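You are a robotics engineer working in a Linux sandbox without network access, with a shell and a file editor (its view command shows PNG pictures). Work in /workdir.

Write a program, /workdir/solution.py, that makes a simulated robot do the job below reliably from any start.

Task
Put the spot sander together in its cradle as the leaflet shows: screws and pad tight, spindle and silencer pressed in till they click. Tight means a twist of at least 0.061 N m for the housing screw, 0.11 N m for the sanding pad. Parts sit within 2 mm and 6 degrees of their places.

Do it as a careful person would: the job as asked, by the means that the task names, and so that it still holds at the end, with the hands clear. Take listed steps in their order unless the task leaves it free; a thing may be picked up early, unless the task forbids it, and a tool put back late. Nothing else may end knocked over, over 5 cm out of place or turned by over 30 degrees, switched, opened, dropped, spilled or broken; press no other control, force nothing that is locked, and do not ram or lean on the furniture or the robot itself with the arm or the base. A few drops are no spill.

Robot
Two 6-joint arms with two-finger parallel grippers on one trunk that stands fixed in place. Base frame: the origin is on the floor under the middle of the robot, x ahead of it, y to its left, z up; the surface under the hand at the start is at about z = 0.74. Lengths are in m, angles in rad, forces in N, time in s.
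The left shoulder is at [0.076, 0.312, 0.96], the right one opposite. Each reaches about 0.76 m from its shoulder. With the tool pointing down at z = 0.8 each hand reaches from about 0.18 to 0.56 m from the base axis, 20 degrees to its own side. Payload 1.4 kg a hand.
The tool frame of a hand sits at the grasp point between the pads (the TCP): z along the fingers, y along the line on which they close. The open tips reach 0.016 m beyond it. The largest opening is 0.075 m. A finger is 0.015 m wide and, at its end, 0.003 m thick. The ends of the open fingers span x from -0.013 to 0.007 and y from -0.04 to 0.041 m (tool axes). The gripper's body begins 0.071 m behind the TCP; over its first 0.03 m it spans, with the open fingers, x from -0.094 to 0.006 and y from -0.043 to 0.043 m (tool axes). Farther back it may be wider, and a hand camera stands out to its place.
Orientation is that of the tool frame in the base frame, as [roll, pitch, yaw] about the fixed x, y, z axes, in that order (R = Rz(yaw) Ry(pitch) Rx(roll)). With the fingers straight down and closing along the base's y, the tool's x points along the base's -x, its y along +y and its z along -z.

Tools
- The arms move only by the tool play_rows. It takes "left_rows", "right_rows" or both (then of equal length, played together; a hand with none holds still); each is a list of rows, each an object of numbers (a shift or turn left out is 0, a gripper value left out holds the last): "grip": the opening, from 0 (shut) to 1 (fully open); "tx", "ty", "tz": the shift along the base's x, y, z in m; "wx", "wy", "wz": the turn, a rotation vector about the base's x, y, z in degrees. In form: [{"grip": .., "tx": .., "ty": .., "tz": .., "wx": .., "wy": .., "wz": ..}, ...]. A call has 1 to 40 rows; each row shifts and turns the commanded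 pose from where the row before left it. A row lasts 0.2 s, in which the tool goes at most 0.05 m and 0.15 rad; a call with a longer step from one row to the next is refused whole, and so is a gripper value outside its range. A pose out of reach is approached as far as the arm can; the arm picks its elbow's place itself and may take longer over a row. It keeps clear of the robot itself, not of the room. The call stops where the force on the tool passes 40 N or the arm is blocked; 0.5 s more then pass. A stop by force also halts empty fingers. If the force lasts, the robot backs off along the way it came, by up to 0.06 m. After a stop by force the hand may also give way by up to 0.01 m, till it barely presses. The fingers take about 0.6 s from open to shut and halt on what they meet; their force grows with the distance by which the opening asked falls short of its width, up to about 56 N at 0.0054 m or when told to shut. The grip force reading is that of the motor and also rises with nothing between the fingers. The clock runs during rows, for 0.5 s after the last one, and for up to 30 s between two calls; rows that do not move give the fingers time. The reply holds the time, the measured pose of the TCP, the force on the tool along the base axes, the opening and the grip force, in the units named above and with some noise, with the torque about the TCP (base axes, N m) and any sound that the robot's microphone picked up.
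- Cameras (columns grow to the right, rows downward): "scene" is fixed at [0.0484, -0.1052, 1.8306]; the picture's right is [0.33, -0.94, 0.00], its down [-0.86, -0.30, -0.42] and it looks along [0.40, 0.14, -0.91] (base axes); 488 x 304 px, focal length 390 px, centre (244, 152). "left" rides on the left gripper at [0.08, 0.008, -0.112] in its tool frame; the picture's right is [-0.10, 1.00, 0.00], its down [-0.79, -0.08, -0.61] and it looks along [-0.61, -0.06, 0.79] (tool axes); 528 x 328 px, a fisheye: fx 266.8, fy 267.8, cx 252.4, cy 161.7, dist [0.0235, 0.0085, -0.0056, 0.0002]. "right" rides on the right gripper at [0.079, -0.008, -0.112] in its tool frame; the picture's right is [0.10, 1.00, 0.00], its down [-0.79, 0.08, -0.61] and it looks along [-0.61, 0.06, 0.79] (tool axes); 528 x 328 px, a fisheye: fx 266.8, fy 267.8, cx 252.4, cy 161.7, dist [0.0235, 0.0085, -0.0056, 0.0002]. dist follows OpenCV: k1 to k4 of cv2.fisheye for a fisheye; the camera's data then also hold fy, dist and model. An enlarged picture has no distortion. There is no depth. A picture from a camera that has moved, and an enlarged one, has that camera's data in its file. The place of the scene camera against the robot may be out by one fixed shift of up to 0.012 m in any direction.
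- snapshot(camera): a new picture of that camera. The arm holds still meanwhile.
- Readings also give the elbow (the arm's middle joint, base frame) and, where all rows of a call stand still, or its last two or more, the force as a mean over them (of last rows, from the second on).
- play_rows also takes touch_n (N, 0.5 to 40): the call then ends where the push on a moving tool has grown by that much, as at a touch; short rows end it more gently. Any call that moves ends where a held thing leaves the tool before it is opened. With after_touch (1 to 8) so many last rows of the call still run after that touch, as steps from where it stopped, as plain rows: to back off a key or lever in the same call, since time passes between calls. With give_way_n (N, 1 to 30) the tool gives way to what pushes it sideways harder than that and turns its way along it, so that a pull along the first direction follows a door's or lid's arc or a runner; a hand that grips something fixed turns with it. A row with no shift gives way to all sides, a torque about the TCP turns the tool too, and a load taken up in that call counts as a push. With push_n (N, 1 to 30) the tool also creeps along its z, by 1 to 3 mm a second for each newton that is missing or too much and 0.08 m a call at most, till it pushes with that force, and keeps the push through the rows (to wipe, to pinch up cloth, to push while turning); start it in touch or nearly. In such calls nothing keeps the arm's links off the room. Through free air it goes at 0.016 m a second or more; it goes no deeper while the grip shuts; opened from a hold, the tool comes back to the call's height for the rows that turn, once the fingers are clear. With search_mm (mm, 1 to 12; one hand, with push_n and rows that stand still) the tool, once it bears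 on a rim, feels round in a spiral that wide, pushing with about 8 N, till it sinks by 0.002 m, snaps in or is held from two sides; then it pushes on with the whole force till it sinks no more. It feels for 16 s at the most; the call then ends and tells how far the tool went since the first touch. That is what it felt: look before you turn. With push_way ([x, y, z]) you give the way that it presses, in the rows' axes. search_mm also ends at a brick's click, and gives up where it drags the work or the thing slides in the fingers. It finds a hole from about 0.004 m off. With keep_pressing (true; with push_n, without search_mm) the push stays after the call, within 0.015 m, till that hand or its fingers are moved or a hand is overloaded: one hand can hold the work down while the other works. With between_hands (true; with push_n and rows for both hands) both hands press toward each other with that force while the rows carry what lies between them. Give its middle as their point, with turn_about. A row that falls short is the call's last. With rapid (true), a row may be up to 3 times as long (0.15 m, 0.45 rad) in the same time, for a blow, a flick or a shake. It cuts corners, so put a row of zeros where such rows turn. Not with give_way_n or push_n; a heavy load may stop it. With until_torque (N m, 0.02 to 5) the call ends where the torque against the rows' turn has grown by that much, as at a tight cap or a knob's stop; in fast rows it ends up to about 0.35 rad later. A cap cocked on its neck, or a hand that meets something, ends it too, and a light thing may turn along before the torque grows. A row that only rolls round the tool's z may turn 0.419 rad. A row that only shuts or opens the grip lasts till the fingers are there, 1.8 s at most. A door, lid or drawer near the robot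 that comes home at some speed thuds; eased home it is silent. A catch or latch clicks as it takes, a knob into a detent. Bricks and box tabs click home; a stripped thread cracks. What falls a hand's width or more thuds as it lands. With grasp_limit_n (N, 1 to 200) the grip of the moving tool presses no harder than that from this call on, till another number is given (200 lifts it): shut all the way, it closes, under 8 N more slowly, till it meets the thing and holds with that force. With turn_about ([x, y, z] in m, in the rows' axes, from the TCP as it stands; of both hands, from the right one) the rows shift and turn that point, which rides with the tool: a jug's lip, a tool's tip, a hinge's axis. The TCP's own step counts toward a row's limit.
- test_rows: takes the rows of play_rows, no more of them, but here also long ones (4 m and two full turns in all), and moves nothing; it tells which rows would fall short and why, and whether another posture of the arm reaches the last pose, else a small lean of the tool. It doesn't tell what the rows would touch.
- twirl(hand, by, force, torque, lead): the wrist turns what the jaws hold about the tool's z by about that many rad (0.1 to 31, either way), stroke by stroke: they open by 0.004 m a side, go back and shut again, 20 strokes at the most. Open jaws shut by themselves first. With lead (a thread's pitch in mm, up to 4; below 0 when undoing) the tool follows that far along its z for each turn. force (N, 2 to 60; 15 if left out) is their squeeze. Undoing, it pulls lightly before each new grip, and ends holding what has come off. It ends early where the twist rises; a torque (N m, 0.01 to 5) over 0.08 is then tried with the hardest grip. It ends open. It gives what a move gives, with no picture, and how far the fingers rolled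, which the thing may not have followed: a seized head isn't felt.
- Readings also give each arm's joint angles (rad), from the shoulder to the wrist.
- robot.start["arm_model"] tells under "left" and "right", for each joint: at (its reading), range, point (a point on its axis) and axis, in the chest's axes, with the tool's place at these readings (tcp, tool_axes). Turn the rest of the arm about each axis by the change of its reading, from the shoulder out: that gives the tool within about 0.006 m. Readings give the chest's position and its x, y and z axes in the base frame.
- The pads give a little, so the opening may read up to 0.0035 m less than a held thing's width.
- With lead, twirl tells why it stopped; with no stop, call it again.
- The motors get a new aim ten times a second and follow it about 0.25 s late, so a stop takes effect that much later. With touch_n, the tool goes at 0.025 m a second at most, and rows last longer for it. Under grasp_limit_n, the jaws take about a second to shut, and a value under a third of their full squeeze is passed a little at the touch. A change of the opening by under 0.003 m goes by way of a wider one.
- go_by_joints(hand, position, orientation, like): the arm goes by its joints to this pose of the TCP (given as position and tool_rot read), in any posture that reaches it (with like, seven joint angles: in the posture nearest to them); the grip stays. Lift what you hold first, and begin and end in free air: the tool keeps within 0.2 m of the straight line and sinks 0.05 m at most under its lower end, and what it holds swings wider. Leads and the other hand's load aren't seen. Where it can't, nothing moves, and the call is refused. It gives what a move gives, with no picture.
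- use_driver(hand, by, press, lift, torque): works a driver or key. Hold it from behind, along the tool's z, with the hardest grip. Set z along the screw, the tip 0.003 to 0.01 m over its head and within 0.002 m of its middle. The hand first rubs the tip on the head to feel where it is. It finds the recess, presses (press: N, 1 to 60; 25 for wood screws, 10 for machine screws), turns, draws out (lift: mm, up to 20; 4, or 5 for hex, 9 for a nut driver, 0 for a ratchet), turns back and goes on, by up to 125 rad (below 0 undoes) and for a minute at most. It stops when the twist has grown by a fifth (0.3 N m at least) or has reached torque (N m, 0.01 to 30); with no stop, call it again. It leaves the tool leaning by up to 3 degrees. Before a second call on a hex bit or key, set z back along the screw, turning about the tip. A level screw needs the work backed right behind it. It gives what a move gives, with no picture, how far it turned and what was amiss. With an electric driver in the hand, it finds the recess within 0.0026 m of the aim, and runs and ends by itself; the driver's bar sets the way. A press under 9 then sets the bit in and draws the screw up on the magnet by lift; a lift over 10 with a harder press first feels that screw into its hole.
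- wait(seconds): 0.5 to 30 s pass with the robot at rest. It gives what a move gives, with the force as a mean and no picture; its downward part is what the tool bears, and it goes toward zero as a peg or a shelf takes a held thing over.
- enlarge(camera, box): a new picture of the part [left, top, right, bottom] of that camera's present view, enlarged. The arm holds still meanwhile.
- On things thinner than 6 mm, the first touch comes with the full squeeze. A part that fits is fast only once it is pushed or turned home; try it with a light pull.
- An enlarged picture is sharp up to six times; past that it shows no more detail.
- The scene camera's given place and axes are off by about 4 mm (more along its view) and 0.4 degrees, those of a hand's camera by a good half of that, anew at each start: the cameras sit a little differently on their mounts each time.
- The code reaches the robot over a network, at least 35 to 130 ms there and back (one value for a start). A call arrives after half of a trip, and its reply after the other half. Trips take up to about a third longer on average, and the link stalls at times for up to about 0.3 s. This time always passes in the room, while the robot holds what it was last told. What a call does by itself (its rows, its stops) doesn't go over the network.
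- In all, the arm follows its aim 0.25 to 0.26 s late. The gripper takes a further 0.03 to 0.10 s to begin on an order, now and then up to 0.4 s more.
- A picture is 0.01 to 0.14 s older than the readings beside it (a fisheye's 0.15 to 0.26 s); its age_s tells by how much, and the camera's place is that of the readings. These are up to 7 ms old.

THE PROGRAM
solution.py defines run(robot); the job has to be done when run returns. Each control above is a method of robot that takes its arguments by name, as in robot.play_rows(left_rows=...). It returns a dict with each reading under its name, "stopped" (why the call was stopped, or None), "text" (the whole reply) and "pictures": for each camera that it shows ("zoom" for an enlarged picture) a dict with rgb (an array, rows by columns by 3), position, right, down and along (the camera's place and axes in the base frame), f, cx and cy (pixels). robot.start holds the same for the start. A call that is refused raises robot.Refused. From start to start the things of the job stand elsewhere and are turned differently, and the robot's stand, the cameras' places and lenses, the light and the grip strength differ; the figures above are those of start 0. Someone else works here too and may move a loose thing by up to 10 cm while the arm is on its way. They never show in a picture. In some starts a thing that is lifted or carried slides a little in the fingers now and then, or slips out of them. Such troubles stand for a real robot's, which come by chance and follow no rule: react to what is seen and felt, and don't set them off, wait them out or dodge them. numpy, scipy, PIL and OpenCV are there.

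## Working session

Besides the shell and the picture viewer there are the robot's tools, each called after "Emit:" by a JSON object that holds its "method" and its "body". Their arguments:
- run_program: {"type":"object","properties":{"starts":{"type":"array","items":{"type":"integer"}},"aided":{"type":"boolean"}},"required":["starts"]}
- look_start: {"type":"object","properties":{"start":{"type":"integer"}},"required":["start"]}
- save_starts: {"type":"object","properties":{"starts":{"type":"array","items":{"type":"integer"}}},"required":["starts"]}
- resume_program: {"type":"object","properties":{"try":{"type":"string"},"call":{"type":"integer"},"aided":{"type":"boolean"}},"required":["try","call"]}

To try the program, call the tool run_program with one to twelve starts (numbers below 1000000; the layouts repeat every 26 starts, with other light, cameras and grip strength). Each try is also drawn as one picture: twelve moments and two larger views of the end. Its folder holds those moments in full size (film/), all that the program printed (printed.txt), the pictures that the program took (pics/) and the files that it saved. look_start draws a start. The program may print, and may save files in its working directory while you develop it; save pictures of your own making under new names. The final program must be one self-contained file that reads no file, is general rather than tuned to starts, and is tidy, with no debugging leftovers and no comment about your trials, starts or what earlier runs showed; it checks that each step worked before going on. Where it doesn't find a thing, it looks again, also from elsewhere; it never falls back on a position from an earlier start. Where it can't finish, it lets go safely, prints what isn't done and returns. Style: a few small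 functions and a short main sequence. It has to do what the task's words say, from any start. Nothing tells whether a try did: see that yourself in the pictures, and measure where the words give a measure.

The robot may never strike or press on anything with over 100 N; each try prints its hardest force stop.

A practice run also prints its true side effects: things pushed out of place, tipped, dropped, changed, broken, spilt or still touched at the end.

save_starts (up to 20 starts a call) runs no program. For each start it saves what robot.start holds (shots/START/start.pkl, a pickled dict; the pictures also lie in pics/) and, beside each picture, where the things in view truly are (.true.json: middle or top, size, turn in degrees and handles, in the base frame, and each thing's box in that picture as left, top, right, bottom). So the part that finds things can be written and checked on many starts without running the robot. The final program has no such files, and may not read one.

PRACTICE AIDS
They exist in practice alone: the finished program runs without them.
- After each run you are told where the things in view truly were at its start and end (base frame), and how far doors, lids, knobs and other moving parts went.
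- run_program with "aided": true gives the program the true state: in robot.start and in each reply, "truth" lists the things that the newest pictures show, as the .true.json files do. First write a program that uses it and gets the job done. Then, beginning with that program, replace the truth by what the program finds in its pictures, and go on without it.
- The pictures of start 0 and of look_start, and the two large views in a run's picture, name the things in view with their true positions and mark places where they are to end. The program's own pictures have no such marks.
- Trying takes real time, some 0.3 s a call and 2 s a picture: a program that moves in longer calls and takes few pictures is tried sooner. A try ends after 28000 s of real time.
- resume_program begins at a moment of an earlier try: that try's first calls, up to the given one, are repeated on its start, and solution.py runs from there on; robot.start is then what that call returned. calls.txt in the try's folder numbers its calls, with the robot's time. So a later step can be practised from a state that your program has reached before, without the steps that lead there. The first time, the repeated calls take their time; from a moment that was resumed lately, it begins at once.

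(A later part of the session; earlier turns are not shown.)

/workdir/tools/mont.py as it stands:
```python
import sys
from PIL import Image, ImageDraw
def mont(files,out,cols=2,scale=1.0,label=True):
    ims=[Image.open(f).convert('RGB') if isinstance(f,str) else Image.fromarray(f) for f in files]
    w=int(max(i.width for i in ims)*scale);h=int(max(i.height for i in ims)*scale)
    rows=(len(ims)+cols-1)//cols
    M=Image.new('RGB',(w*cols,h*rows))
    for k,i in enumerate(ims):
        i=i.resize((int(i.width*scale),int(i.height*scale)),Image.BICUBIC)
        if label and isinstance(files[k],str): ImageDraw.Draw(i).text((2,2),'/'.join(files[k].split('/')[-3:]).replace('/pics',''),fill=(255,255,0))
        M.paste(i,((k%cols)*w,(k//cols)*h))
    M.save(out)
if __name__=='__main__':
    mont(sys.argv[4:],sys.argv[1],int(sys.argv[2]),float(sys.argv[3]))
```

```bash
cd /workdir; d=$(ls -d runs/* | tail -1); cat $d/printed.txt; ls $d/pics | head -20
```

```text
/workdir/runs/003_start0 ['Refused', 'start']
time_s: 3.1
left_position: [0.4706, 0.0773, 0.8865]
left_tool_rot: [-3.138, 0.012, -3.14]
left_contact_force: [-3.8, 2.5, -0.9]
left_ft_torque: [-0.05, -0.01, -0.02]
left_grip_width: 0.075
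left_grip_force: 0.1
left_joint angles: [0.456, 1.1, 0.0, 0.524, 1.506, 1.573, 0.457]
left_elbow: [0.2891, 0.1881, 1.08]
left hand out of reach, approached as far as the arm can: row 13 (row 13: joint 4 at its end (1 is at the shoulder); short by 0.041 m and 0.0 rad)
right_position: [0.2695, -0.4501, 1.0057]
right_tool_rot: [-3.13, 0.002, 3.14]
right_contact_force: [0.5, 0.4, -0.1]
right_ft_torque: [0.0, -0.03, 0.02]
right_grip_width: 0.075
right_grip_force: 0.0
right_joint angles: [-0.529, 0.082, 0.0, 1.635, 1.415, 1.581, -0.527]
right_elbow: [0.0959, -0.3207, 1.2228]
left joints allow a turn about the tool's z of: [0.175, -1.571]
chest position: [-0.0001, -0.0002, 0.9599]
chest axes: [[1.0, 0.0, 0.0], [0.0, 1.0, 0.0], [0.0, 0.0, 1.0]]
dict_keys(['stopped', 'text', 'time_s', 'left_position', 'left_tool_rot', 'left_contact_force', 'left_ft_torque', 'left_grip_width', 'left_grip_force', 'left_joint angles', 'left_elbow', 'left hand out of reach, approached as far as the arm can', 'right_position', 'right_tool_rot', 'right_contact_force', 'right_ft_torque', 'right_grip_width', 'right_grip_force', 'right_joint angles', 'right_elbow', "left joints allow a turn about the tool's z of", 'chest position', 'chest axes', 'pictures'])
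go 3.1 [0.4706, 0.0773, 0.8865] [-3.138, 0.012, -3.14] [0.456, 1.1, 0.0, 0.524, 1.506, 1.573, 0.457] [-3.8, 2.5, -0.9] None [] 3.6
wait 4.7 [0.4706, 0.0772, 0.8864] [-3.138, 0.012, -3.142] [0.456, 1.1, 0.0, 0.524, 1.506, 1.573, 0.457] [-5.5, 2.3, -0.7] None [] 5.0
zero 5.4 [0.4707, 0.0772, 0.8865] [-3.138, 0.012, -3.142] [0.456, 1.1, 0.0, 0.522, 1.506, 1.573, 0.457] [-4.9, 2.2, -1.7] None [] 5.8
zero 6.2 [0.4707, 0.0771, 0.8865] [-3.136, 0.012, -3.142] [0.456, 1.1, 0.0, 0.522, 1.506, 1.573, 0.457] [-4.6, 2.2, -0.8] None [] 7.2
x0.001 7.0 [0.4717, 0.077, 0.8853] [-3.138, 0.01, -3.14] [0.456, 1.115, 0.0, 0.497, 1.518, 1.573, 0.457] [-1.5, 0.3, -1.1] None [] 8.2
x0.001 7.7 [0.4717, 0.077, 0.8854] [-3.138, 0.012, -3.14] [0.456, 1.115, 0.0, 0.497, 1.517, 1.573, 0.457] [-2.5, 0.8, -0.1] None [] 9.0
x0.001 8.4 [0.472, 0.0775, 0.8854] [-3.14, 0.009, -3.14] [0.454, 1.133, 0.0, 0.464, 1.538, 1.573, 0.457] [-6.3, 3.3, -0.7] None [] 9.8
x0.001 9.2 [0.4724, 0.077, 0.8859] [-3.14, 0.011, -3.14] [0.454, 1.138, 0.0, 0.45, 1.543, 1.573, 0.457] [-3.3, 1.4, -0.5] None [] 10.6
x0.001 9.9 [0.4724, 0.077, 0.8859] [-3.14, 0.011, -3.14] [0.454, 1.138, 0.0, 0.45, 1.543, 1.573, 0.457] [-1.5, 1.2, 0.4] None [] 11.5
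x0.001 10.7 [0.4736, 0.0771, 0.8857] [-3.138, 0.012, -3.14] [0.454, 1.143, 0.0, 0.438, 1.546, 1.573, 0.457] [-2.4, 0.7, -1.1] None [] 12.5
x-0.001 11.5 [0.4739, 0.0773, 0.8861] [-3.138, 0.014, -3.138] [0.454, 1.143, 0.0, 0.438, 1.546, 1.573, 0.457] [3.2, -2.4, 0.4] None [] 13.8
x-0.001 12.2 [0.4733, 0.077, 0.8856] [-3.138, 0.012, -3.14] [0.454, 1.143, 0.0, 0.44, 1.546, 1.573, 0.457] [0.3, 0.1, -0.4] None [] 14.6
x-0.001 13.0 [0.4713, 0.0775, 0.8819] [3.14, 0.001, -3.14] [0.456, 1.14, 0.0, 0.466, 1.538, 1.573, 0.457] [4.9, -2.2, 0.5] None [] 15.3
x-0.001 13.7 [0.4695, 0.0779, 0.8817] [3.138, -0.001, -3.14] [0.456, 1.122, 0.0, 0.501, 1.522, 1.573, 0.457] [4.6, -2.2, 0.8] None [] 16.2
x-0.001 14.5 [0.4685, 0.0779, 0.8809] [3.138, -0.001, -3.14] [0.457, 1.11, 0.0, 0.527, 1.508, 1.573, 0.459] [3.3, -1.4, 0.5] None [] 16.8
x-0.001 15.2 [0.4674, 0.0782, 0.8816] [3.138, -0.001, -3.14] [0.457, 1.098, 0.0, 0.548, 1.499, 1.573, 0.459] [3.2, -0.9, 1.0] None [] 17.6
x-0.001 16.0 [0.4666, 0.0786, 0.881] [3.138, -0.001, -3.14] [0.457, 1.089, 0.0, 0.569, 1.489, 1.573, 0.459] [2.7, -0.6, 1.2] None [] 18.3
x-0.001 16.7 [0.4658, 0.079, 0.8814] [3.138, -0.001, -3.14] [0.457, 1.079, 0.0, 0.586, 1.48, 1.573, 0.459] [2.5, -1.2, 0.9] None [] 19.5
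x-0.001 17.5 [0.4658, 0.079, 0.8814] [3.138, -0.001, -3.14] [0.457, 1.079, 0.0, 0.586, 1.48, 1.573, 0.459] [2.3, -0.6, 1.1] None [] 20.3
x-0.001 18.2 [0.4644, 0.0789, 0.881] [3.138, -0.004, -3.14] [0.459, 1.061, 0.0, 0.62, 1.464, 1.573, 0.461] [-4.6, 2.8, -0.6] None [] 21.2
x-0.001 19.0 [0.4636, 0.0788, 0.8816] [3.138, -0.002, -3.14] [0.459, 1.054, 0.0, 0.634, 1.457, 1.573, 0.461] [2.8, -1.2, -0.3] None [] 22.2
x-0.001 19.8 [0.4625, 0.0792, 0.881] [3.138, -0.004, -3.14] [0.461, 1.045, 0.0, 0.651, 1.449, 1.573, 0.463] [7.6, -3.2, 0.1] None [] 23.1
x0.001 20.5 [0.4629, 0.0789, 0.8817] [3.138, -0.002, -3.14] [0.459, 1.047, 0.0, 0.644, 1.452, 1.573, 0.461] [-0.8, 0.9, -0.8] None [] 23.8
x0.001 21.3 [0.465, 0.0781, 0.885] [-3.14, 0.009, -3.14] [0.459, 1.049, 0.0, 0.627, 1.459, 1.573, 0.461] [-1.3, 1.7, -0.6] None [] 24.8
x0.001 22.1 [0.4659, 0.0781, 0.8858] [-3.14, 0.009, -3.14] [0.459, 1.056, 0.0, 0.609, 1.466, 1.573, 0.461] [-2.4, 1.2, -2.0] None [] 26.3
x0.001 22.9 [0.4665, 0.0782, 0.8858] [-3.14, 0.009, -3.138] [0.459, 1.063, 0.0, 0.597, 1.473, 1.573, 0.461] [-7.9, 4.3, -1.4] None [] 27.1
x0.001 23.8 [0.4674, 0.0772, 0.8858] [-3.14, 0.009, -3.14] [0.459, 1.077, 0.0, 0.569, 1.487, 1.573, 0.461] [-7.8, 4.0, -0.9] None [] 28.0
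x0.001 24.6 [0.4689, 0.0773, 0.8857] [-3.14, 0.009, -3.138] [0.457, 1.091, 0.0, 0.541, 1.499, 1.573, 0.461] [-3.5, 1.5, -0.8] None [] 28.7
y0.001 25.3 [0.4683, 0.0783, 0.8826] [3.14, 0.003, -3.138] [0.456, 1.089, 0.0, 0.559, 1.491, 1.573, 0.461] [1.2, -0.9, 0.5] None [] 29.5
y0.001 26.1 [0.4684, 0.0796, 0.883] [3.14, 0.002, -3.138] [0.454, 1.089, 0.0, 0.559, 1.492, 1.574, 0.457] [3.0, -2.0, 0.3] None [] 30.3
y0.001 26.8 [0.4683, 0.0795, 0.8827] [3.14, 0.002, -3.138] [0.456, 1.089, 0.0, 0.559, 1.494, 1.574, 0.459] [1.6, -0.9, 1.0] None [] 31.1
y0.001 27.6 [0.4668, 0.0809, 0.8806] [3.138, -0.002, -3.138] [0.454, 1.079, 0.0, 0.588, 1.478, 1.574, 0.456] [4.6, -3.1, 0.7] None [] 32.5
y0.001 28.4 [0.4666, 0.0808, 0.8803] [3.136, -0.003, -3.138] [0.454, 1.079, 0.0, 0.588, 1.478, 1.574, 0.456] [2.3, -1.6, -0.1] None [] 33.2
y0.001 29.1 [0.4677, 0.0829, 0.8814] [3.138, 0.0, -3.138] [0.449, 1.07, 0.0, 0.604, 1.47, 1.574, 0.452] [5.5, -2.8, 1.3] None [] 34.1
y-0.001 29.9 [0.4673, 0.0827, 0.881] [3.138, -0.002, -3.138] [0.45, 1.07, 0.0, 0.602, 1.471, 1.574, 0.454] [1.7, -0.6, 0.3] None [] 34.9
y-0.001 30.6 [0.4674, 0.081, 0.8841] [3.14, 0.005, -3.141] [0.452, 1.07, 0.0, 0.592, 1.477, 1.574, 0.454] [5.6, -1.0, -0.5] None [] 35.8
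y-0.001 31.4 [0.4673, 0.0811, 0.8837] [3.14, 0.004, -3.14] [0.452, 1.07, 0.0, 0.592, 1.478, 1.574, 0.454] [-2.3, 1.0, -1.7] None [] 36.5
y-0.001 32.1 [0.4672, 0.0808, 0.8838] [3.14, 0.004, -3.141] [0.454, 1.07, 0.0, 0.592, 1.477, 1.574, 0.454] [-1.3, 0.5, -0.1] None [] 37.2
y-0.001 32.9 [0.4681, 0.0798, 0.8852] [3.141, 0.008, -3.14] [0.454, 1.073, 0.0, 0.578, 1.482, 1.574, 0.456] [-2.9, 1.5, -1.0] None [] 38.5
y-0.001 33.7 [0.4688, 0.0784, 0.8855] [-3.14, 0.008, -3.14] [0.456, 1.08, 0.0, 0.564, 1.487, 1.574, 0.457] [-3.3, 1.2, -0.1] None [] 39.3
y-0.001 34.6 [0.469, 0.0782, 0.8852] [-3.14, 0.008, -3.14] [0.456, 1.086, 0.0, 0.555, 1.492, 1.574, 0.457] [-6.9, 4.6, -1.8] None [] 40.4
y-0.001 35.4 [0.4694, 0.0769, 0.8847] [-3.14, 0.008, -3.14] [0.457, 1.098, 0.0, 0.534, 1.501, 1.574, 0.459] [-3.4, 1.1, -0.9] None [] 41.2
y-0.001 36.1 [0.4692, 0.0761, 0.8849] [-3.14, 0.01, -3.14] [0.459, 1.096, 0.0, 0.534, 1.501, 1.574, 0.461] [-0.2, 0.9, 0.0] None [] 42.0
y-0.001 36.9 [0.4689, 0.0746, 0.8847] [-3.14, 0.01, -3.14] [0.463, 1.101, 0.0, 0.525, 1.504, 1.574, 0.464] [-2.8, 1.5, 0.0] None [] 42.8
y-0.001 37.7 [0.4692, 0.0743, 0.8847] [-3.14, 0.008, -3.14] [0.463, 1.11, 0.0, 0.508, 1.515, 1.574, 0.464] [-7.1, 3.5, -0.6] None [] 43.7
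y-0.001 38.5 [0.4688, 0.0726, 0.8849] [-3.14, 0.008, -3.14] [0.466, 1.121, 0.0, 0.489, 1.525, 1.574, 0.468] [-2.5, 1.8, -1.4] None [] 45.0
y0.001 39.2 [0.4693, 0.0728, 0.8849] [-3.14, 0.008, -3.14] [0.466, 1.121, 0.0, 0.487, 1.525, 1.574, 0.468] [-1.6, 0.6, 1.2] None [] 45.9
y0.001 40.0 [0.4696, 0.0732, 0.8848] [-3.14, 0.01, -3.138] [0.464, 1.121, 0.0, 0.489, 1.524, 1.574, 0.468] [0.6, 0.5, 0.0] None [] 46.7
y0.001 40.8 [0.4683, 0.0747, 0.8823] [3.14, 0.002, -3.138] [0.463, 1.119, 0.0, 0.503, 1.52, 1.574, 0.466] [2.3, -1.0, -0.2] None [] 47.4
y0.001 41.5 [0.4682, 0.0747, 0.8822] [3.138, 0.002, -3.136] [0.463, 1.119, 0.0, 0.503, 1.52, 1.574, 0.468] [1.8, -0.3, -0.1] None [] 48.2
y0.001 42.3 [0.4674, 0.0758, 0.8803] [3.136, -0.002, -3.136] [0.461, 1.107, 0.0, 0.534, 1.503, 1.574, 0.466] [6.0, -3.1, 0.7] None [] 48.9
y0.001 43.0 [0.4674, 0.0766, 0.8801] [3.138, -0.002, -3.138] [0.461, 1.103, 0.0, 0.541, 1.499, 1.574, 0.464] [2.5, -2.0, 0.4] None [] 49.7
z0.001 43.8 [0.4668, 0.0768, 0.8816] [3.136, -0.002, -3.138] [0.461, 1.096, 0.0, 0.55, 1.499, 1.574, 0.464] [2.5, -1.0, 0.9] None [] 50.8
z0.001 44.5 [0.4674, 0.077, 0.8844] [3.14, 0.002, -3.138] [0.459, 1.098, 0.0, 0.534, 1.508, 1.574, 0.463] [-2.5, 1.7, -1.4] None [] 51.5
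z0.001 45.3 [0.4676, 0.0764, 0.8852] [3.14, 0.005, -3.138] [0.461, 1.096, 0.0, 0.536, 1.506, 1.574, 0.463] [5.5, -2.3, 0.8] None [] 52.4
z0.001 46.0 [0.4674, 0.0776, 0.8864] [3.14, 0.002, -3.138] [0.459, 1.098, 0.0, 0.527, 1.515, 1.574, 0.463] [-5.7, 2.2, -1.4] None [] 53.2
z0.001 46.8 [0.4682, 0.0764, 0.8898] [3.141, 0.009, -3.138] [0.461, 1.1, 0.0, 0.511, 1.524, 1.574, 0.463] [-1.9, 0.8, -0.7] None [] 53.9
z0.001 47.5 [0.4675, 0.0768, 0.8899] [3.141, 0.007, -3.138] [0.461, 1.098, 0.0, 0.511, 1.527, 1.574, 0.463] [-1.1, -0.7, 0.7] None [] 54.8
z-0.001 48.3 [0.468, 0.077, 0.89] [3.141, 0.007, -3.138] [0.459, 1.098, 0.0, 0.511, 1.525, 1.574, 0.463] [1.9, -1.6, 0.1] None [] 55.5
z-0.001 49.0 [0.4666, 0.0771, 0.8861] [3.138, 0.0, -3.138] [0.459, 1.096, 0.0, 0.532, 1.515, 1.574, 0.463] [1.6, -1.6, -0.2] None [] 56.8
z-0.001 49.8 [0.4666, 0.0774, 0.8858] [3.138, 0.0, -3.138] [0.459, 1.098, 0.0, 0.532, 1.515, 1.574, 0.463] [-1.2, 0.5, -0.5] None [] 57.7
z-0.001 50.6 [0.4682, 0.0765, 0.8866] [-3.141, 0.007, -3.138] [0.461, 1.096, 0.0, 0.529, 1.51, 1.574, 0.463] [6.1, -3.9, 0.5] None [] 58.6
z-0.001 51.5 [0.4671, 0.0758, 0.8853] [3.14, 0.005, -3.141] [0.463, 1.096, 0.0, 0.534, 1.508, 1.574, 0.463] [5.3, -1.4, 0.3] None [] 59.4
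z-0.001 52.3 [0.4665, 0.0773, 0.8808] [3.136, -0.003, -3.138] [0.461, 1.094, 0.0, 0.557, 1.496, 1.574, 0.463] [-5.6, 2.6, -0.9] None [] 60.2
z-0.001 53.0 [0.4673, 0.077, 0.8819] [3.138, 0.002, -3.138] [0.461, 1.094, 0.0, 0.553, 1.494, 1.574, 0.463] [-1.3, 0.3, -0.1] None [] 61.1
z-0.001 53.8 [0.4675, 0.0775, 0.8786] [3.138, 0.0, -3.138] [0.459, 1.093, 0.0, 0.571, 1.482, 1.574, 0.463] [4.8, -1.6, 0.7] None [] 61.8
z-0.001 54.5 [0.4673, 0.0774, 0.8784] [3.136, -0.002, -3.138] [0.459, 1.093, 0.0, 0.571, 1.482, 1.574, 0.463] [2.4, -0.5, 0.6] None [] 63.3
z-0.001 55.3 [0.4674, 0.077, 0.8771] [3.136, -0.002, -3.138] [0.459, 1.091, 0.0, 0.581, 1.473, 1.574, 0.463] [1.4, -1.6, -0.9] None [] 64.0
z-0.001 56.0 [0.4674, 0.0772, 0.877] [3.136, -0.002, -3.138] [0.459, 1.091, 0.0, 0.579, 1.475, 1.574, 0.463] [-1.2, 0.5, -0.8] None [] 65.0
z-0.001 56.8 [0.4677, 0.0763, 0.8768] [3.138, 0.004, -3.14] [0.461, 1.089, 0.0, 0.583, 1.468, 1.574, 0.463] [7.5, -4.6, 0.1] None [] 65.9
z0.001 57.5 [0.468, 0.0771, 0.8763] [3.138, 0.002, -3.138] [0.459, 1.091, 0.0, 0.583, 1.468, 1.574, 0.463] [2.1, -1.5, 0.2] None [] 66.6
z0.001 58.3 [0.4679, 0.0772, 0.8786] [3.138, 0.002, -3.138] [0.459, 1.091, 0.0, 0.572, 1.478, 1.574, 0.463] [-1.7, 0.4, -0.3] None [] 67.6
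z0.001 59.0 [0.4681, 0.0766, 0.8797] [3.14, 0.005, -3.138] [0.459, 1.091, 0.0, 0.567, 1.48, 1.574, 0.463] [-1.7, -0.6, -0.9] None [] 68.5
z0.001 59.8 [0.4682, 0.077, 0.8805] [3.14, 0.005, -3.138] [0.459, 1.091, 0.0, 0.565, 1.484, 1.574, 0.463] [-0.7, -1.1, -0.3] None [] 69.8
z0.001 60.6 [0.4672, 0.0773, 0.8803] [3.138, 0.0, -3.138] [0.459, 1.091, 0.0, 0.565, 1.487, 1.574, 0.463] [-8.0, 3.6, -1.6] None [] 70.8
z0.001 61.4 [0.4678, 0.077, 0.8838] [3.14, 0.005, -3.138] [0.459, 1.091, 0.0, 0.55, 1.496, 1.574, 0.463] [-1.1, 0.1, -0.2] None [] 71.6
dict_keys(['stopped', 'text', 'taken', 'pictures']) taken 73.09977555274963
{'position': array([0.3883, 0.0846, 0.9941]), 'right': array([0.0952, 0.9954, 0.0021]), 'down': array([ 0.784 , -0.0763,  0.6161]), 'along': array([ 0.6134, -0.0569, -0.7877]), 'f': 456.9, 'cx': 236.5, 'cy': 346.8, 'age_s': 0.207} 1.71 times; it has an f, cx and cy of its own 74.48541617393494
{'position': array([0.3883, 0.0846, 0.9942]), 'right': array([0.0952, 0.9954, 0.0021]), 'down': array([ 0.7839, -0.0763,  0.6162]), 'along': array([ 0.6134, -0.0569, -0.7877]), 'f': 1101.8, 'cx': 229.3, 'cy': 542.7, 'age_s': 0.224} 4.13 times; it has an f, cx and cy of its own 75.75358128547668
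{'position': array([0.3883, 0.0846, 0.9942]), 'right': array([0.0952, 0.9954, 0.0021]), 'down': array([ 0.7839, -0.0762,  0.6162]), 'along': array([ 0.6135, -0.0569, -0.7877]), 'f': 123.1, 'cx': 263.8, 'cy': 263.8, 'age_s': 0.197} 0.46 times; it has an f, cx and cy of its own 76.86350560188293
{'stopped': None, 'text': 'left hand would fall short: row 1, 2, 3 (row 1: joint 4 at its end (1 is at the shoulder); short by 0.095 m and 0.0 rad; no clear posture reaches the last pose from here)', 'left hand would fall short': 'row 1, 2, 3 (row 1: joint 4 at its end (1 is at the shoulder); short by 0.095 m and 0.0 rad; no clear posture reaches the last pose from here)', 'pictures': {}}
000_left.json
000_left.png
000_right.json
000_right.png
000_scene.json
000_scene.png
088_left.json
088_left.png
089_zoom.json
089_zoom.png
090_zoom.json
090_zoom.png
091_zoom.json
091_zoom.png
```

```bash
cd /workdir; cat > tools/kin0.py <<'E'
import pickle,numpy as np
from scipy.spatial.transform import Rotation as Rot
np.set_printoptions(precision=4,suppress=True,linewidth=160)
def zero(m):
    idx=[0,1,3,4,5,6]
    at=np.array(m['at'])[idx];P=np.array(m['point'])[idx];A=np.array(m['axis'])[idx]
    A/=np.linalg.norm(A,axis=1)[:,None]
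    T=np.eye(4);Ps=[];As=[]
    for i in range(6):
        Ps.append(T[:3,:3]@P[i]+T[:3,3]);As.append(T[:3,:3]@A[i])
        q0=[0,0,np.pi/2,0,np.pi/2,0][i]
        R=Rot.from_rotvec(A[i]*(q0-at[i])).as_matrix();M=np.eye(4);M[:3,:3]=R;M[:3,3]=P[i]-R@P[i]
        T=T@M
    return np.array(Ps),np.array(As),T[:3,:3]@m['tcp']+T[:3,3],T[:3,:3]@np.array(m['tool_axes']).T
for s in (0,4,12):
    d=pickle.load(open(f'shots/{s}/start.pkl','rb'))
    for h in('left','right'):
        P,A,t,R=zero(d['arm_model'][h])
        print(s,h);print(np.c_[P,A]);print(t,R.ravel())
E
python3 tools/kin0.py
```

```text
0 left
[[ 0.06    0.3    -0.0409  0.      0.     -1.    ]
 [ 0.08    0.3     0.     -0.      1.      0.    ]
 [ 0.08    0.3     0.264  -0.      1.     -0.    ]
 [ 0.325   0.3     0.324  -0.      1.     -0.    ]
 [ 0.3991  0.3     0.3635  0.0001  0.      1.    ]
 [ 0.4343  0.3001  0.324  -1.     -0.      0.    ]]
[0.5653 0.3    0.28  ] [-0.     -0.      1.     -0.0001  1.      0.     -1.     -0.0001 -0.    ]
0 right
[[ 0.06   -0.3    -0.0409  0.      0.      1.    ]
 [ 0.08   -0.3     0.     -0.0001  1.      0.    ]
 [ 0.08   -0.3     0.264  -0.0001  1.     -0.    ]
 [ 0.325  -0.2999  0.324  -0.0001  1.     -0.    ]
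 [ 0.399  -0.2999  0.3635  0.0001  0.     -1.    ]
 [ 0.4343 -0.2999  0.324   1.      0.      0.0002]]
[ 0.5654 -0.3     0.2801] [ 0.0001 -0.0001  1.     -0.      1.      0.     -1.     -0.      0.0002]
4 left
[[ 0.06    0.3    -0.0409  0.      0.     -1.    ]
 [ 0.08    0.3     0.     -0.0001  1.      0.    ]
 [ 0.08    0.3     0.264  -0.0001  1.     -0.    ]
 [ 0.3251  0.3     0.3239 -0.0001  1.      0.    ]
 [ 0.3991  0.3     0.3635  0.0002  0.      1.    ]
 [ 0.4343  0.3     0.324  -1.     -0.      0.0002]]
[0.5653 0.3001 0.2799] [-0.0001 -0.      1.      0.      1.      0.     -1.      0.     -0.0002]
4 right
[[ 0.06   -0.3    -0.0409  0.      0.      1.    ]
 [ 0.0801 -0.3     0.     -0.0001  1.      0.    ]
 [ 0.08   -0.3     0.264  -0.0001  1.     -0.    ]
 [ 0.325  -0.2999  0.324  -0.0001  1.     -0.    ]
 [ 0.3991 -0.2999  0.3635 -0.     -0.     -1.    ]
 [ 0.4343 -0.2999  0.324   1.      0.0001 -0.0001]]
[ 0.5653 -0.3     0.28  ] [-0.0001 -0.0001  1.     -0.      1.      0.0001 -1.     -0.     -0.0001]
12 left
[[ 0.06    0.3    -0.0409  0.      0.     -1.    ]
 [ 0.0801  0.3    -0.     -0.      1.      0.    ]
 [ 0.08    0.3     0.264  -0.      1.     -0.    ]
 [ 0.325   0.2999  0.324  -0.      1.     -0.    ]
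 [ 0.399   0.3     0.3635 -0.     -0.      1.    ]
 [ 0.4343  0.3     0.324  -1.      0.     -0.    ]]
[0.5653 0.3    0.28  ] [ 0.      0.      1.      0.0001  1.     -0.     -1.      0.0001  0.    ]
12 right
[[ 0.06   -0.3    -0.0409  0.      0.      1.    ]
 [ 0.08   -0.3     0.      0.0001  1.      0.    ]
 [ 0.08   -0.3     0.264   0.0001  1.      0.    ]
 [ 0.325  -0.3     0.324   0.0001  1.      0.    ]
 [ 0.399  -0.3     0.3635 -0.0001  0.     -1.    ]
 [ 0.4343 -0.3001  0.324   1.     -0.0001 -0.    ]]
[ 0.5653 -0.3     0.2801] [-0.0001  0.0001  1.     -0.0001  1.     -0.0001 -1.     -0.0001 -0.    ]
```

```bash
cd /workdir/runs/003_start0; python3 ../../tools/mont.py ../../v/a.png 2 1.6 pics/088_left.png pics/089_zoom.png pics/090_zoom.png pics/091_zoom.png
```

```text
(no output)
```

View /workdir/v/a.png

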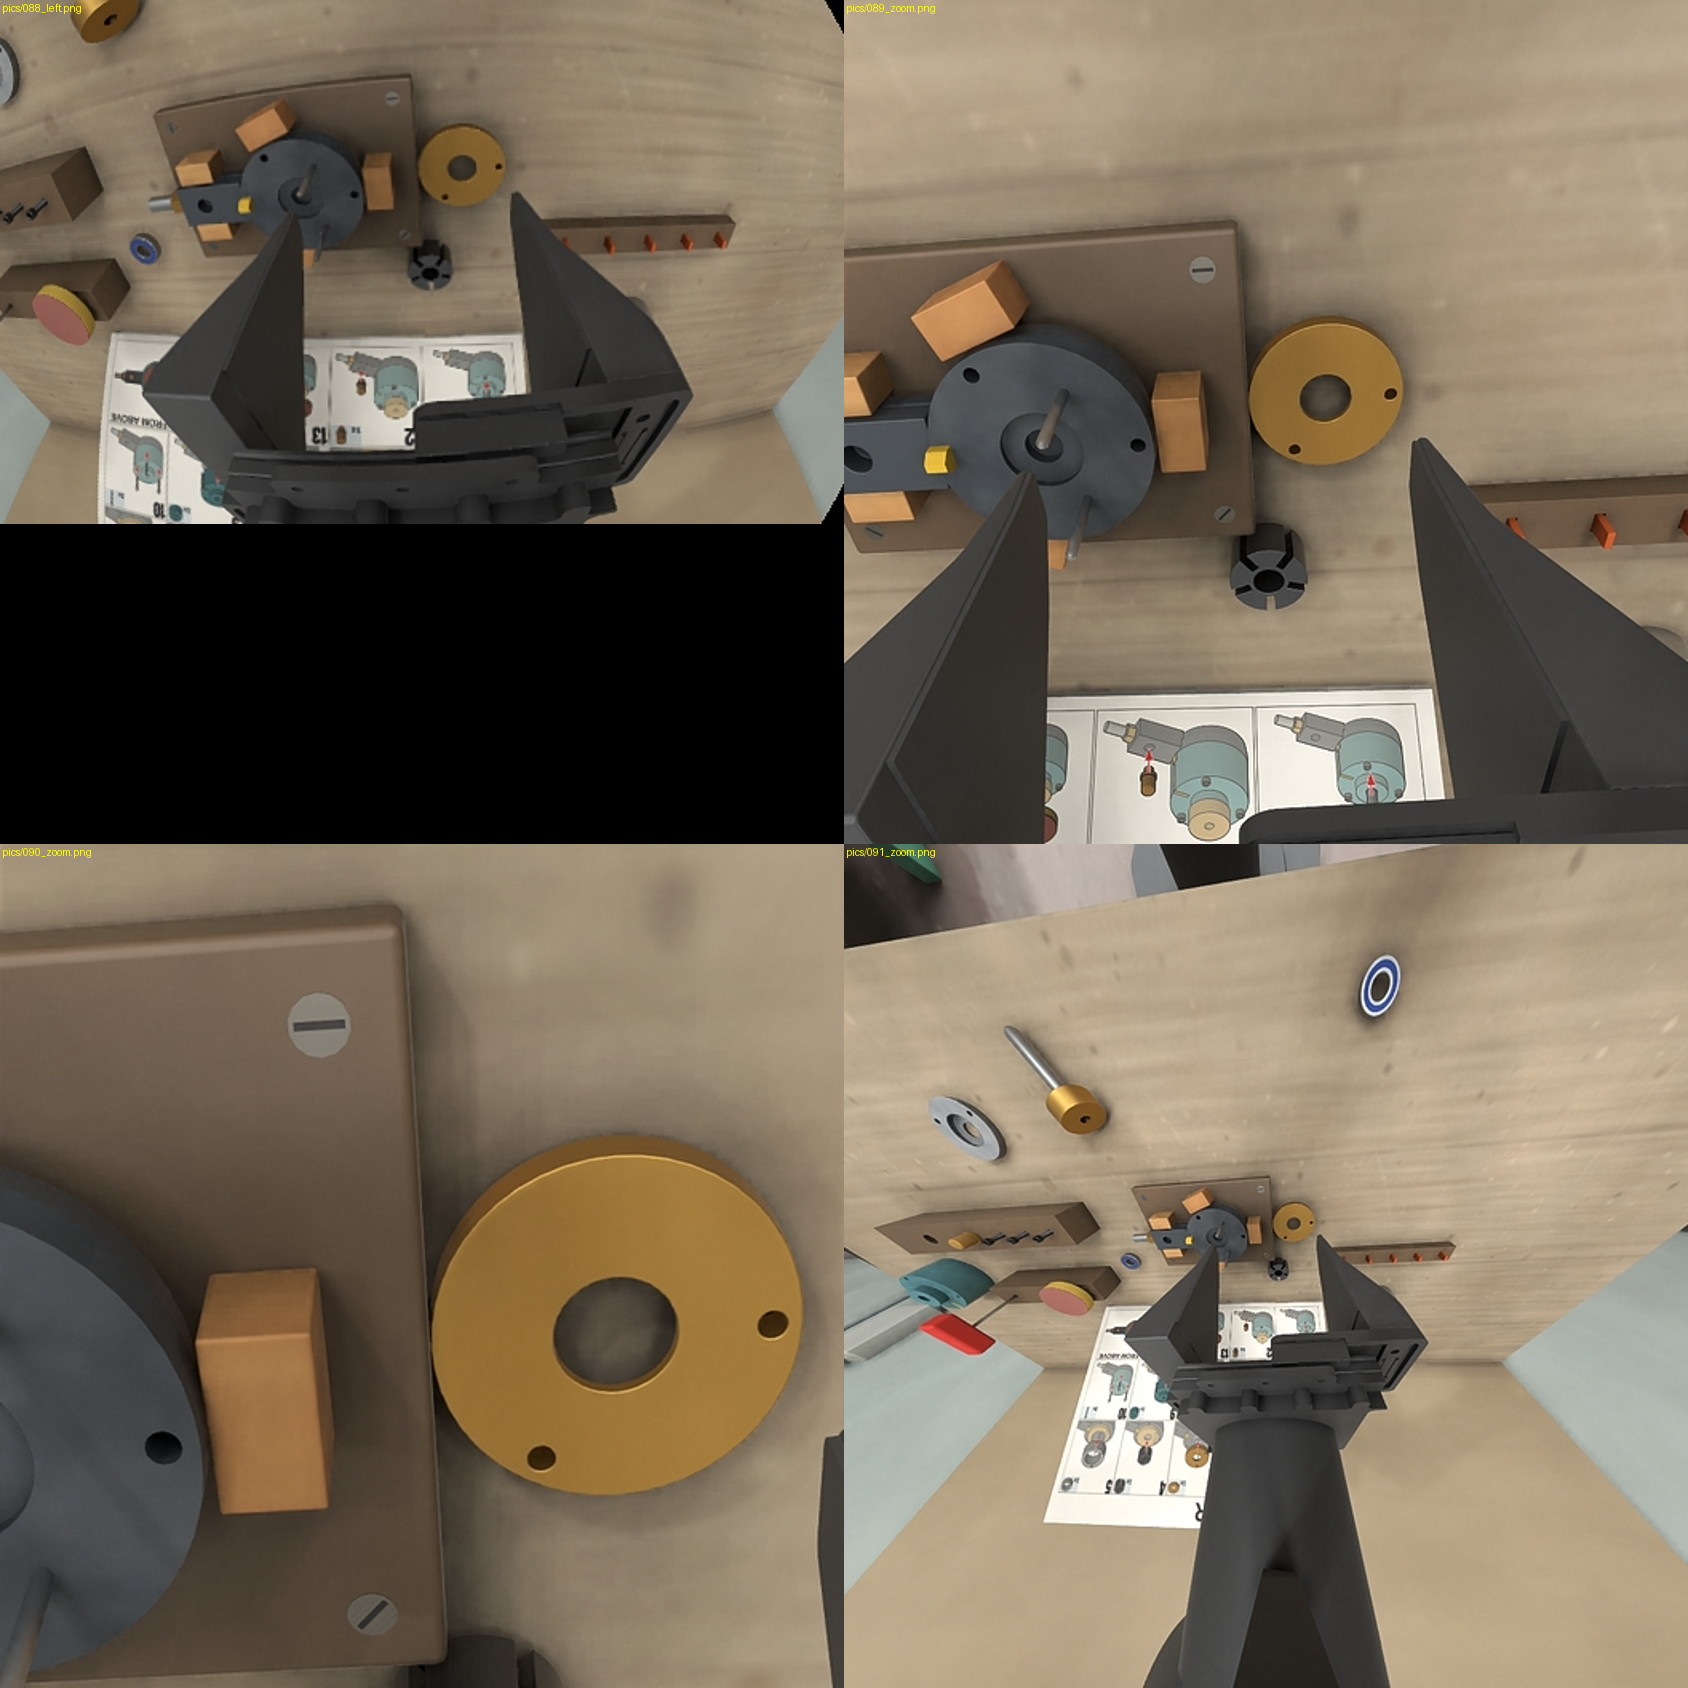

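```bash
cd /workdir; mkdir -p src; cat > src/a_kin.py <<'E'
import numpy as np
import cv2
from scipy.spatial.transform import Rotation

MM = 0.001
DEG = np.pi / 180
TABLE = 0.74
UP = np.array([0.0, 0.0, 1.0])


# ---------------------------------------------------------------- poses

def pose(p=(0, 0, 0), R=np.eye(3)):
    T = np.eye(4)
    T[:3, :3], T[:3, 3] = R, p
    return T


def rot(v):
    return cv2.Rodrigues(np.asarray(v, float))[0]


def rotvec(R):
    return Rotation.from_matrix(R[:3, :3]).as_rotvec()


def flat(x=0.0, y=0.0, z=0.0, yaw=0.0):
    return pose((x, y, z), rot((0, 0, yaw)))


def inv(T):
    return pose(-T[:3, :3].T @ T[:3, 3], T[:3, :3].T)


def carry(T, points):
    return np.asarray(points) @ T[:3, :3].T + T[:3, 3]


def shifted(T, by):
    return pose(T[:3, 3] + by, T[:3, :3])


def nudged(T, d):
    """T shifted by d[:3] and turned about its own origin by d[3:]."""
    return pose(T[:3, 3] + d[:3], rot(d[3:]) @ T[:3, :3])


def gap(A, B):
    """The nudge that takes A to B."""
    return np.r_[B[:3, 3] - A[:3, 3], rotvec(B[:3, :3] @ A[:3, :3].T)]


def yaw_of(T):
    return np.arctan2(T[1, 0] - T[0, 1], T[0, 0] + T[1, 1])


def wrap(a, period=2 * np.pi):
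    return (a + period / 2) % period - period / 2


def unit(v):
    return v / np.maximum(np.linalg.norm(v, axis=-1, keepdims=True), 1e-12)


def tool(p, heading, lean):
    """Fingers down and closing level, their tips leant forward toward the heading."""
    return pose(p, rot((0, 0, heading)) @ rot((0, np.pi - lean, 0)))


# ---------------------------------------------------------------- the arm's linkage

SHOULDER = {'left': np.array([0.06, 0.3, 0.96]), 'right': np.array([0.06, -0.3, 0.96])}
UPPER, FORE, FORE_BEND, WRIST = 0.264, np.hypot(0.245, 0.06), np.arctan2(0.06, 0.245), 0.074
TCP_FROM_WRIST = np.array([0.044, 0.0, 0.1663])
LOW = np.array([-2.5, -1.535, 0.3, -1.535, -1.535, -2.059])
HIGH = np.array([2.5, 2.059, 3.054, 1.535, 1.535, 2.059])


def linkage(hand, q):
    """Tool pose, and a point and the axis of each joint."""
    R = rot((0, 0, q[0]))
    across = R[:, 1]
    shoulder = SHOULDER[hand] + 0.02 * R[:, 0]
    elbow = shoulder + R @ [UPPER * np.sin(q[1]), 0, UPPER * np.cos(q[1])]
    slope = q[1] + q[2] - np.pi / 2
    fore = elbow + R @ [FORE * np.cos(slope - FORE_BEND), 0, -FORE * np.sin(slope - FORE_BEND)]
    R = R @ rot((0, slope + q[3], 0))
    wrist, swing = fore + WRIST * R[:, 0], R[:, 2]
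    R = R @ rot((0, 0, q[4])) @ rot((0, np.pi / 2, 0)) @ rot((0, 0, q[5]))
    points = np.array([SHOULDER[hand], shoulder, elbow, fore, wrist, wrist])
    axes = np.array([UP, across, across, across, swing, R[:, 2]])
    return pose(wrist + R @ TCP_FROM_WRIST, R), points, axes


def forward(hand, q):
    return linkage(hand, q)[0]


def jacobian(hand, q):
    T, points, axes = linkage(hand, q)
    return np.vstack([np.cross(axes, T[:3, 3] - points).T, axes.T])


def joints(hand, T):
    """Joint angles for a tool pose; out of reach, the elbow's angle comes out under its range."""
    w = T[:3, 3] - T[:3, :3] @ TCP_FROM_WRIST - SHOULDER[hand]
    turn = np.arctan2(w[1], w[0])
    R = rot((0, 0, -turn)) @ T[:3, :3]
    pitch, swing = np.arctan2(-R[2, 2], R[0, 2]), np.arcsin(np.clip(R[1, 2], -1, 1))
    rest = (rot((0, pitch, 0)) @ rot((0, 0, swing)) @ rot((0, np.pi / 2, 0))).T @ R
    out, up = np.hypot(w[0], w[1]) - 0.02 - WRIST * np.cos(pitch), w[2] + WRIST * np.sin(pitch)
    cos = (out ** 2 + up ** 2 - UPPER ** 2 - FORE ** 2) / (2 * UPPER * FORE)
    bend = np.arccos(max(cos, -1)) if cos <= 1 else 1 - cos
    lift = np.arctan2(out, up) - np.arctan2(FORE * np.sin(bend), UPPER + FORE * np.cos(bend))
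    elbow = bend + FORE_BEND
    return np.array([turn, lift, elbow, pitch + np.pi / 2 - lift - elbow, swing, np.arctan2(rest[1, 0], rest[0, 0])])


def slack(hand, T):
    """How far (rad) the nearest joint is from its end at this tool pose; negative out of reach."""
    q = joints(hand, T)
    return min((q - LOW).min(), (HIGH - q).min())


def bearing_from(hand, p):
    return np.arctan2(p[1] - SHOULDER[hand][1], p[0] - SHOULDER[hand][0])
E
cat > tools/t1.py <<'E'
import sys,pickle;sys.path.insert(0,'src')
from a_kin import *
np.set_printoptions(precision=4,suppress=True,linewidth=200)
d=pickle.load(open('shots/4/start.pkl','rb'))
for h in('left','right'):
    T=pose(d[h+'_position'],Rotation.from_euler('xyz',d[h+'_tool_rot']).as_matrix())
    q=joints(h,T);print(q,d['arm_model'][h]['at'],gap(forward(h,q),T))
def reach(z,psi,lean,m=0.12):
    best=0
    for r in np.arange(.35,.78,.004):
        if slack('left',tool((0.06+r,.3,z),psi*DEG,lean*DEG))>m: best=r
    return best
for z in(0.755,0.81,0.85,0.94):
    print('z',z,'psi 0 20 40 55 72 90 110')
    for lean in(-40,-30,-15,0,10,15,20,25,30,35,40,50):
        print('  lean',lean,' '.join('%.3f'%reach(z,p,lean) for p in(0,20,40,55,72,90,110)))
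E
python3 tools/t1.py
```

```text
[0.5625 0.0876 1.7567 1.2896 0.0124 0.5589] [-0.56322, 0.08796, 0.0, 1.75598, 1.28997, 1.58197, -0.55955] [ 0.  0. -0.  0.  0. -0.]
[ 0.3073  0.2674  1.5377  1.3323 -0.003   0.3057] [0.307, 0.26826, 0.0, 1.53659, 1.33291, 1.57376, 0.30613] [-0. -0. -0. -0.  0. -0.]
z 0.755 psi 0 20 40 55 72 90 110
  lean -40 0.000 0.000 0.000 0.358 0.422 0.494 0.570
  lean -30 0.000 0.000 0.374 0.406 0.454 0.510 0.566
  lean -15 0.418 0.426 0.442 0.462 0.490 0.522 0.558
  lean 0 0.486 0.490 0.498 0.506 0.514 0.530 0.546
  lean 10 0.530 0.530 0.530 0.530 0.530 0.530 0.530
  lean 15 0.550 0.550 0.546 0.542 0.538 0.530 0.522
  lean 20 0.570 0.570 0.562 0.554 0.542 0.530 0.000
  lean 25 0.594 0.590 0.578 0.566 0.550 0.526 0.000
  lean 30 0.614 0.610 0.594 0.578 0.554 0.526 0.000
  lean 35 0.634 0.626 0.610 0.586 0.558 0.522 0.000
  lean 40 0.654 0.646 0.622 0.598 0.562 0.518 0.000
  lean 50 0.686 0.678 0.650 0.618 0.566 0.502 0.000
z 0.81 psi 0 20 40 55 72 90 110
  lean -40 0.000 0.000 0.000 0.000 0.402 0.490 0.570
  lean -30 0.000 0.000 0.350 0.386 0.438 0.502 0.566
  lean -15 0.398 0.406 0.426 0.446 0.478 0.518 0.554
  lean 0 0.482 0.482 0.490 0.498 0.510 0.522 0.538
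  lean 10 0.522 0.522 0.522 0.522 0.522 0.522 0.518
  lean 15 0.542 0.542 0.538 0.534 0.530 0.522 0.510
  lean 20 0.566 0.562 0.554 0.546 0.534 0.522 0.000
  lean 25 0.586 0.582 0.570 0.558 0.542 0.518 0.000
  lean 30 0.606 0.602 0.586 0.570 0.546 0.514 0.000
  lean 35 0.630 0.622 0.602 0.582 0.550 0.510 0.000
  lean 40 0.650 0.642 0.618 0.594 0.554 0.506 0.000
  lean 50 0.686 0.678 0.650 0.614 0.562 0.486 0.000
z 0.85 psi 0 20 40 55 72 90 110
  lean -40 0.000 0.000 0.000 0.000 0.374 0.474 0.566
  lean -30 0.000 0.000 0.000 0.358 0.418 0.490 0.558
  lean -15 0.374 0.382 0.402 0.426 0.462 0.502 0.546
  lean 0 0.466 0.470 0.474 0.482 0.494 0.506 0.522
  lean 10 0.514 0.514 0.514 0.514 0.510 0.510 0.502
  lean 15 0.534 0.534 0.530 0.526 0.518 0.506 0.490
  lean 20 0.558 0.554 0.546 0.538 0.526 0.506 0.000
  lean 25 0.578 0.574 0.562 0.550 0.534 0.502 0.000
  lean 30 0.598 0.594 0.578 0.562 0.538 0.498 0.000
  lean 35 0.622 0.614 0.594 0.574 0.542 0.494 0.000
  lean 40 0.642 0.634 0.614 0.586 0.546 0.486 0.000
  lean 50 0.682 0.674 0.642 0.610 0.554 0.462 0.000
z 0.94 psi 0 20 40 55 72 90 110
  lean -40 0.000 0.000 0.000 0.000 0.000 0.398 0.542
  lean -30 0.000 0.000 0.000 0.000 0.000 0.422 0.526
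  lean -15 0.000 0.000 0.000 0.000 0.382 0.438 0.498
  lean 0 0.398 0.402 0.410 0.418 0.426 0.442 0.454
  lean 10 0.470 0.470 0.466 0.462 0.450 0.438 0.418
  lean 15 0.502 0.498 0.490 0.482 0.462 0.434 0.398
  lean 20 0.522 0.522 0.514 0.498 0.474 0.430 0.000
  lean 25 0.546 0.542 0.530 0.514 0.482 0.426 0.000
  lean 30 0.570 0.562 0.546 0.530 0.490 0.418 0.000
  lean 35 0.594 0.586 0.566 0.542 0.498 0.406 0.000
  lean 40 0.614 0.606 0.582 0.554 0.506 0.386 0.000
  lean 50 0.658 0.650 0.618 0.582 0.522 0.000 0.000
```

```bash
cd /workdir
cat > tools/ex.py <<'E'
# exploration helpers
import pickle,time
def fish_px(pic,d):
    th=np.arctan2(np.hypot(d[0],d[1]),d[2]);k=pic['dist']
    r=th*(1+k[0]*th**2+k[1]*th**4+k[2]*th**6+k[3]*th**8)/max(np.hypot(d[0],d[1]),1e-9)
    return np.array([pic['cx']+pic['f']*r*d[0],pic['cy']+pic['fy']*r*d[1]])
def campose(p): return pose(p['position'],np.array([p['right'],p['down'],p['along']]).T)
class Ex:
    def __init__(s,robot):
        s.robot=robot;s.r=robot.start;s.log=[];s.aim={};s.mount={}
        for h in('left','right'):
            s.aim[h]=s.read(h);s.mount[h]=inv(s.read(h))@campose(robot.start['pictures'][h])
    def read(s,h): return pose(s.r[h+'_position'],Rotation.from_euler('xyz',s.r[h+'_tool_rot']).as_matrix())
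    def play(s,paths,grip=None,**kw):
        rows={}
        for h,path in paths.items():
            rows[h]=[]
            for T in path:
                d=gap(s.aim[h],T);s.aim[h]=T
                rows[h].append(dict(zip(('tx','ty','tz','wx','wy','wz'),map(float,np.r_[d[:3],d[3:]/DEG]))))
                if grip is not None: rows[h][-1]['grip']=grip
        n=max(map(len,rows.values()))
        s.r=s.robot.play_rows(**{h+'_rows':r+[{}]*(n-len(r)) for h,r in rows.items()},**kw)
        s.log.append(dict(r={k:v for k,v in s.r.items() if k!='text'},aim=dict(s.aim)))
        for k in s.r:
            if 'reach' in k or 'short' in k: print(k,s.r[k])
        if s.r['stopped']: print(s.r['stopped'])
    def jpath(s,h,T,step=.04):
        q0,q1=joints(h,s.aim[h]),joints(h,T)
        if slack(h,T)<0: print('unreach',h,T[:3,3],slack(h,T))
        n=1
        while True:
            P=[s.aim[h]]+[forward(h,q0+(q1-q0)*(i+1)/n) for i in range(n)]
            g=np.array([gap(a,b) for a,b in zip(P,P[1:])])
            if np.linalg.norm(g[:,:3],axis=1).max()<step and np.linalg.norm(g[:,3:],axis=1).max()<.14: return P[1:]
            n+=1
    def go(s,grip=None,**to): s.play({h:s.jpath(h,T) for h,T in to.items()},grip)
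    def look(s,h,p,rad,tag='',tooled=False):
        C=s.mount[h] if tooled else s.read(h)@s.mount[h]
        d=carry(inv(C),p);c=fish_px(s.robot.start['pictures'][h],d);w=267*rad/np.linalg.norm(d)
        c=np.clip(c,[w,w],[528-w,328-w])
        r=s.robot.enlarge(camera=h,box=[float(x) for x in(c[0]-w,c[1]-w,c[0]+w,c[1]+w)])
        s.log.append(dict(pic=r['pictures']['zoom'],hand=h,tag=tag,r={k:v for k,v in s.r.items() if k!='text'},aim=dict(s.aim)))
    def save(s): pickle.dump(s.log,open('log.pkl','wb'))
E
cat > tools/e2.py <<'E'
def run(robot):
    t0=time.time()
    e=Ex(robot);tr={}
    for x in robot.start['truth']: tr.setdefault(x['name'],[]).append(np.array(x['centre']))
    o=max(tr['housing screw'],key=lambda c:c[1]);C=np.array([o[0]+.025,o[1]+.2,.775])
    def at(h,p,psi,lean,back,up):
        hd=bearing_from(h,p)+psi*DEG
        return tool(p+[-back*np.cos(hd),-back*np.sin(hd),up],hd,lean*DEG)
    for h in('left','right'):
        home=e.aim[h]
        for g in(1,.5,0,1):
            e.play({h:[e.aim[h]]},grip=g); e.play({h:[e.aim[h]]*2})
            e.look(h,[0,0,-.005],.06,'fing',True)
        e.go(**{h:at(h,C,0,30,.03,.16)}); e.look(h,C,.11,'cradle')
        for psi,lean,back,up in[(0,30,.02,.08),(0,35,0,.06),(35,35,.02,.07),(-35,35,.02,.07),(-20,20,.06,.07),(20,15,.08,.1),(0,45,.03,.06)]:
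            e.go(**{h:at(h,C,psi,lean,back,up)}); e.look(h,C+[0,-.015,0],.075,'cradle')
        T=at(h,C,0,30,.02,.07)
        if h=='left':
            e.go(**{h:T})
            for ax in range(3):
                for st in [.002]*3+[-.002]*6+[.002]*3:
                    e.play({h:[shifted(e.aim[h],np.eye(3)[ax]*st)]}); e.look(h,C+[0,-.015,0],.075,'step')
        e.go(**{h:at(h,C,0,30,.03,.16)})
        e.go(**{h:home})
    e.save();print(time.time()-t0)
E
cat src/a_kin.py tools/ex.py tools/e2.py > solution.py
```

```text
(no output)
```

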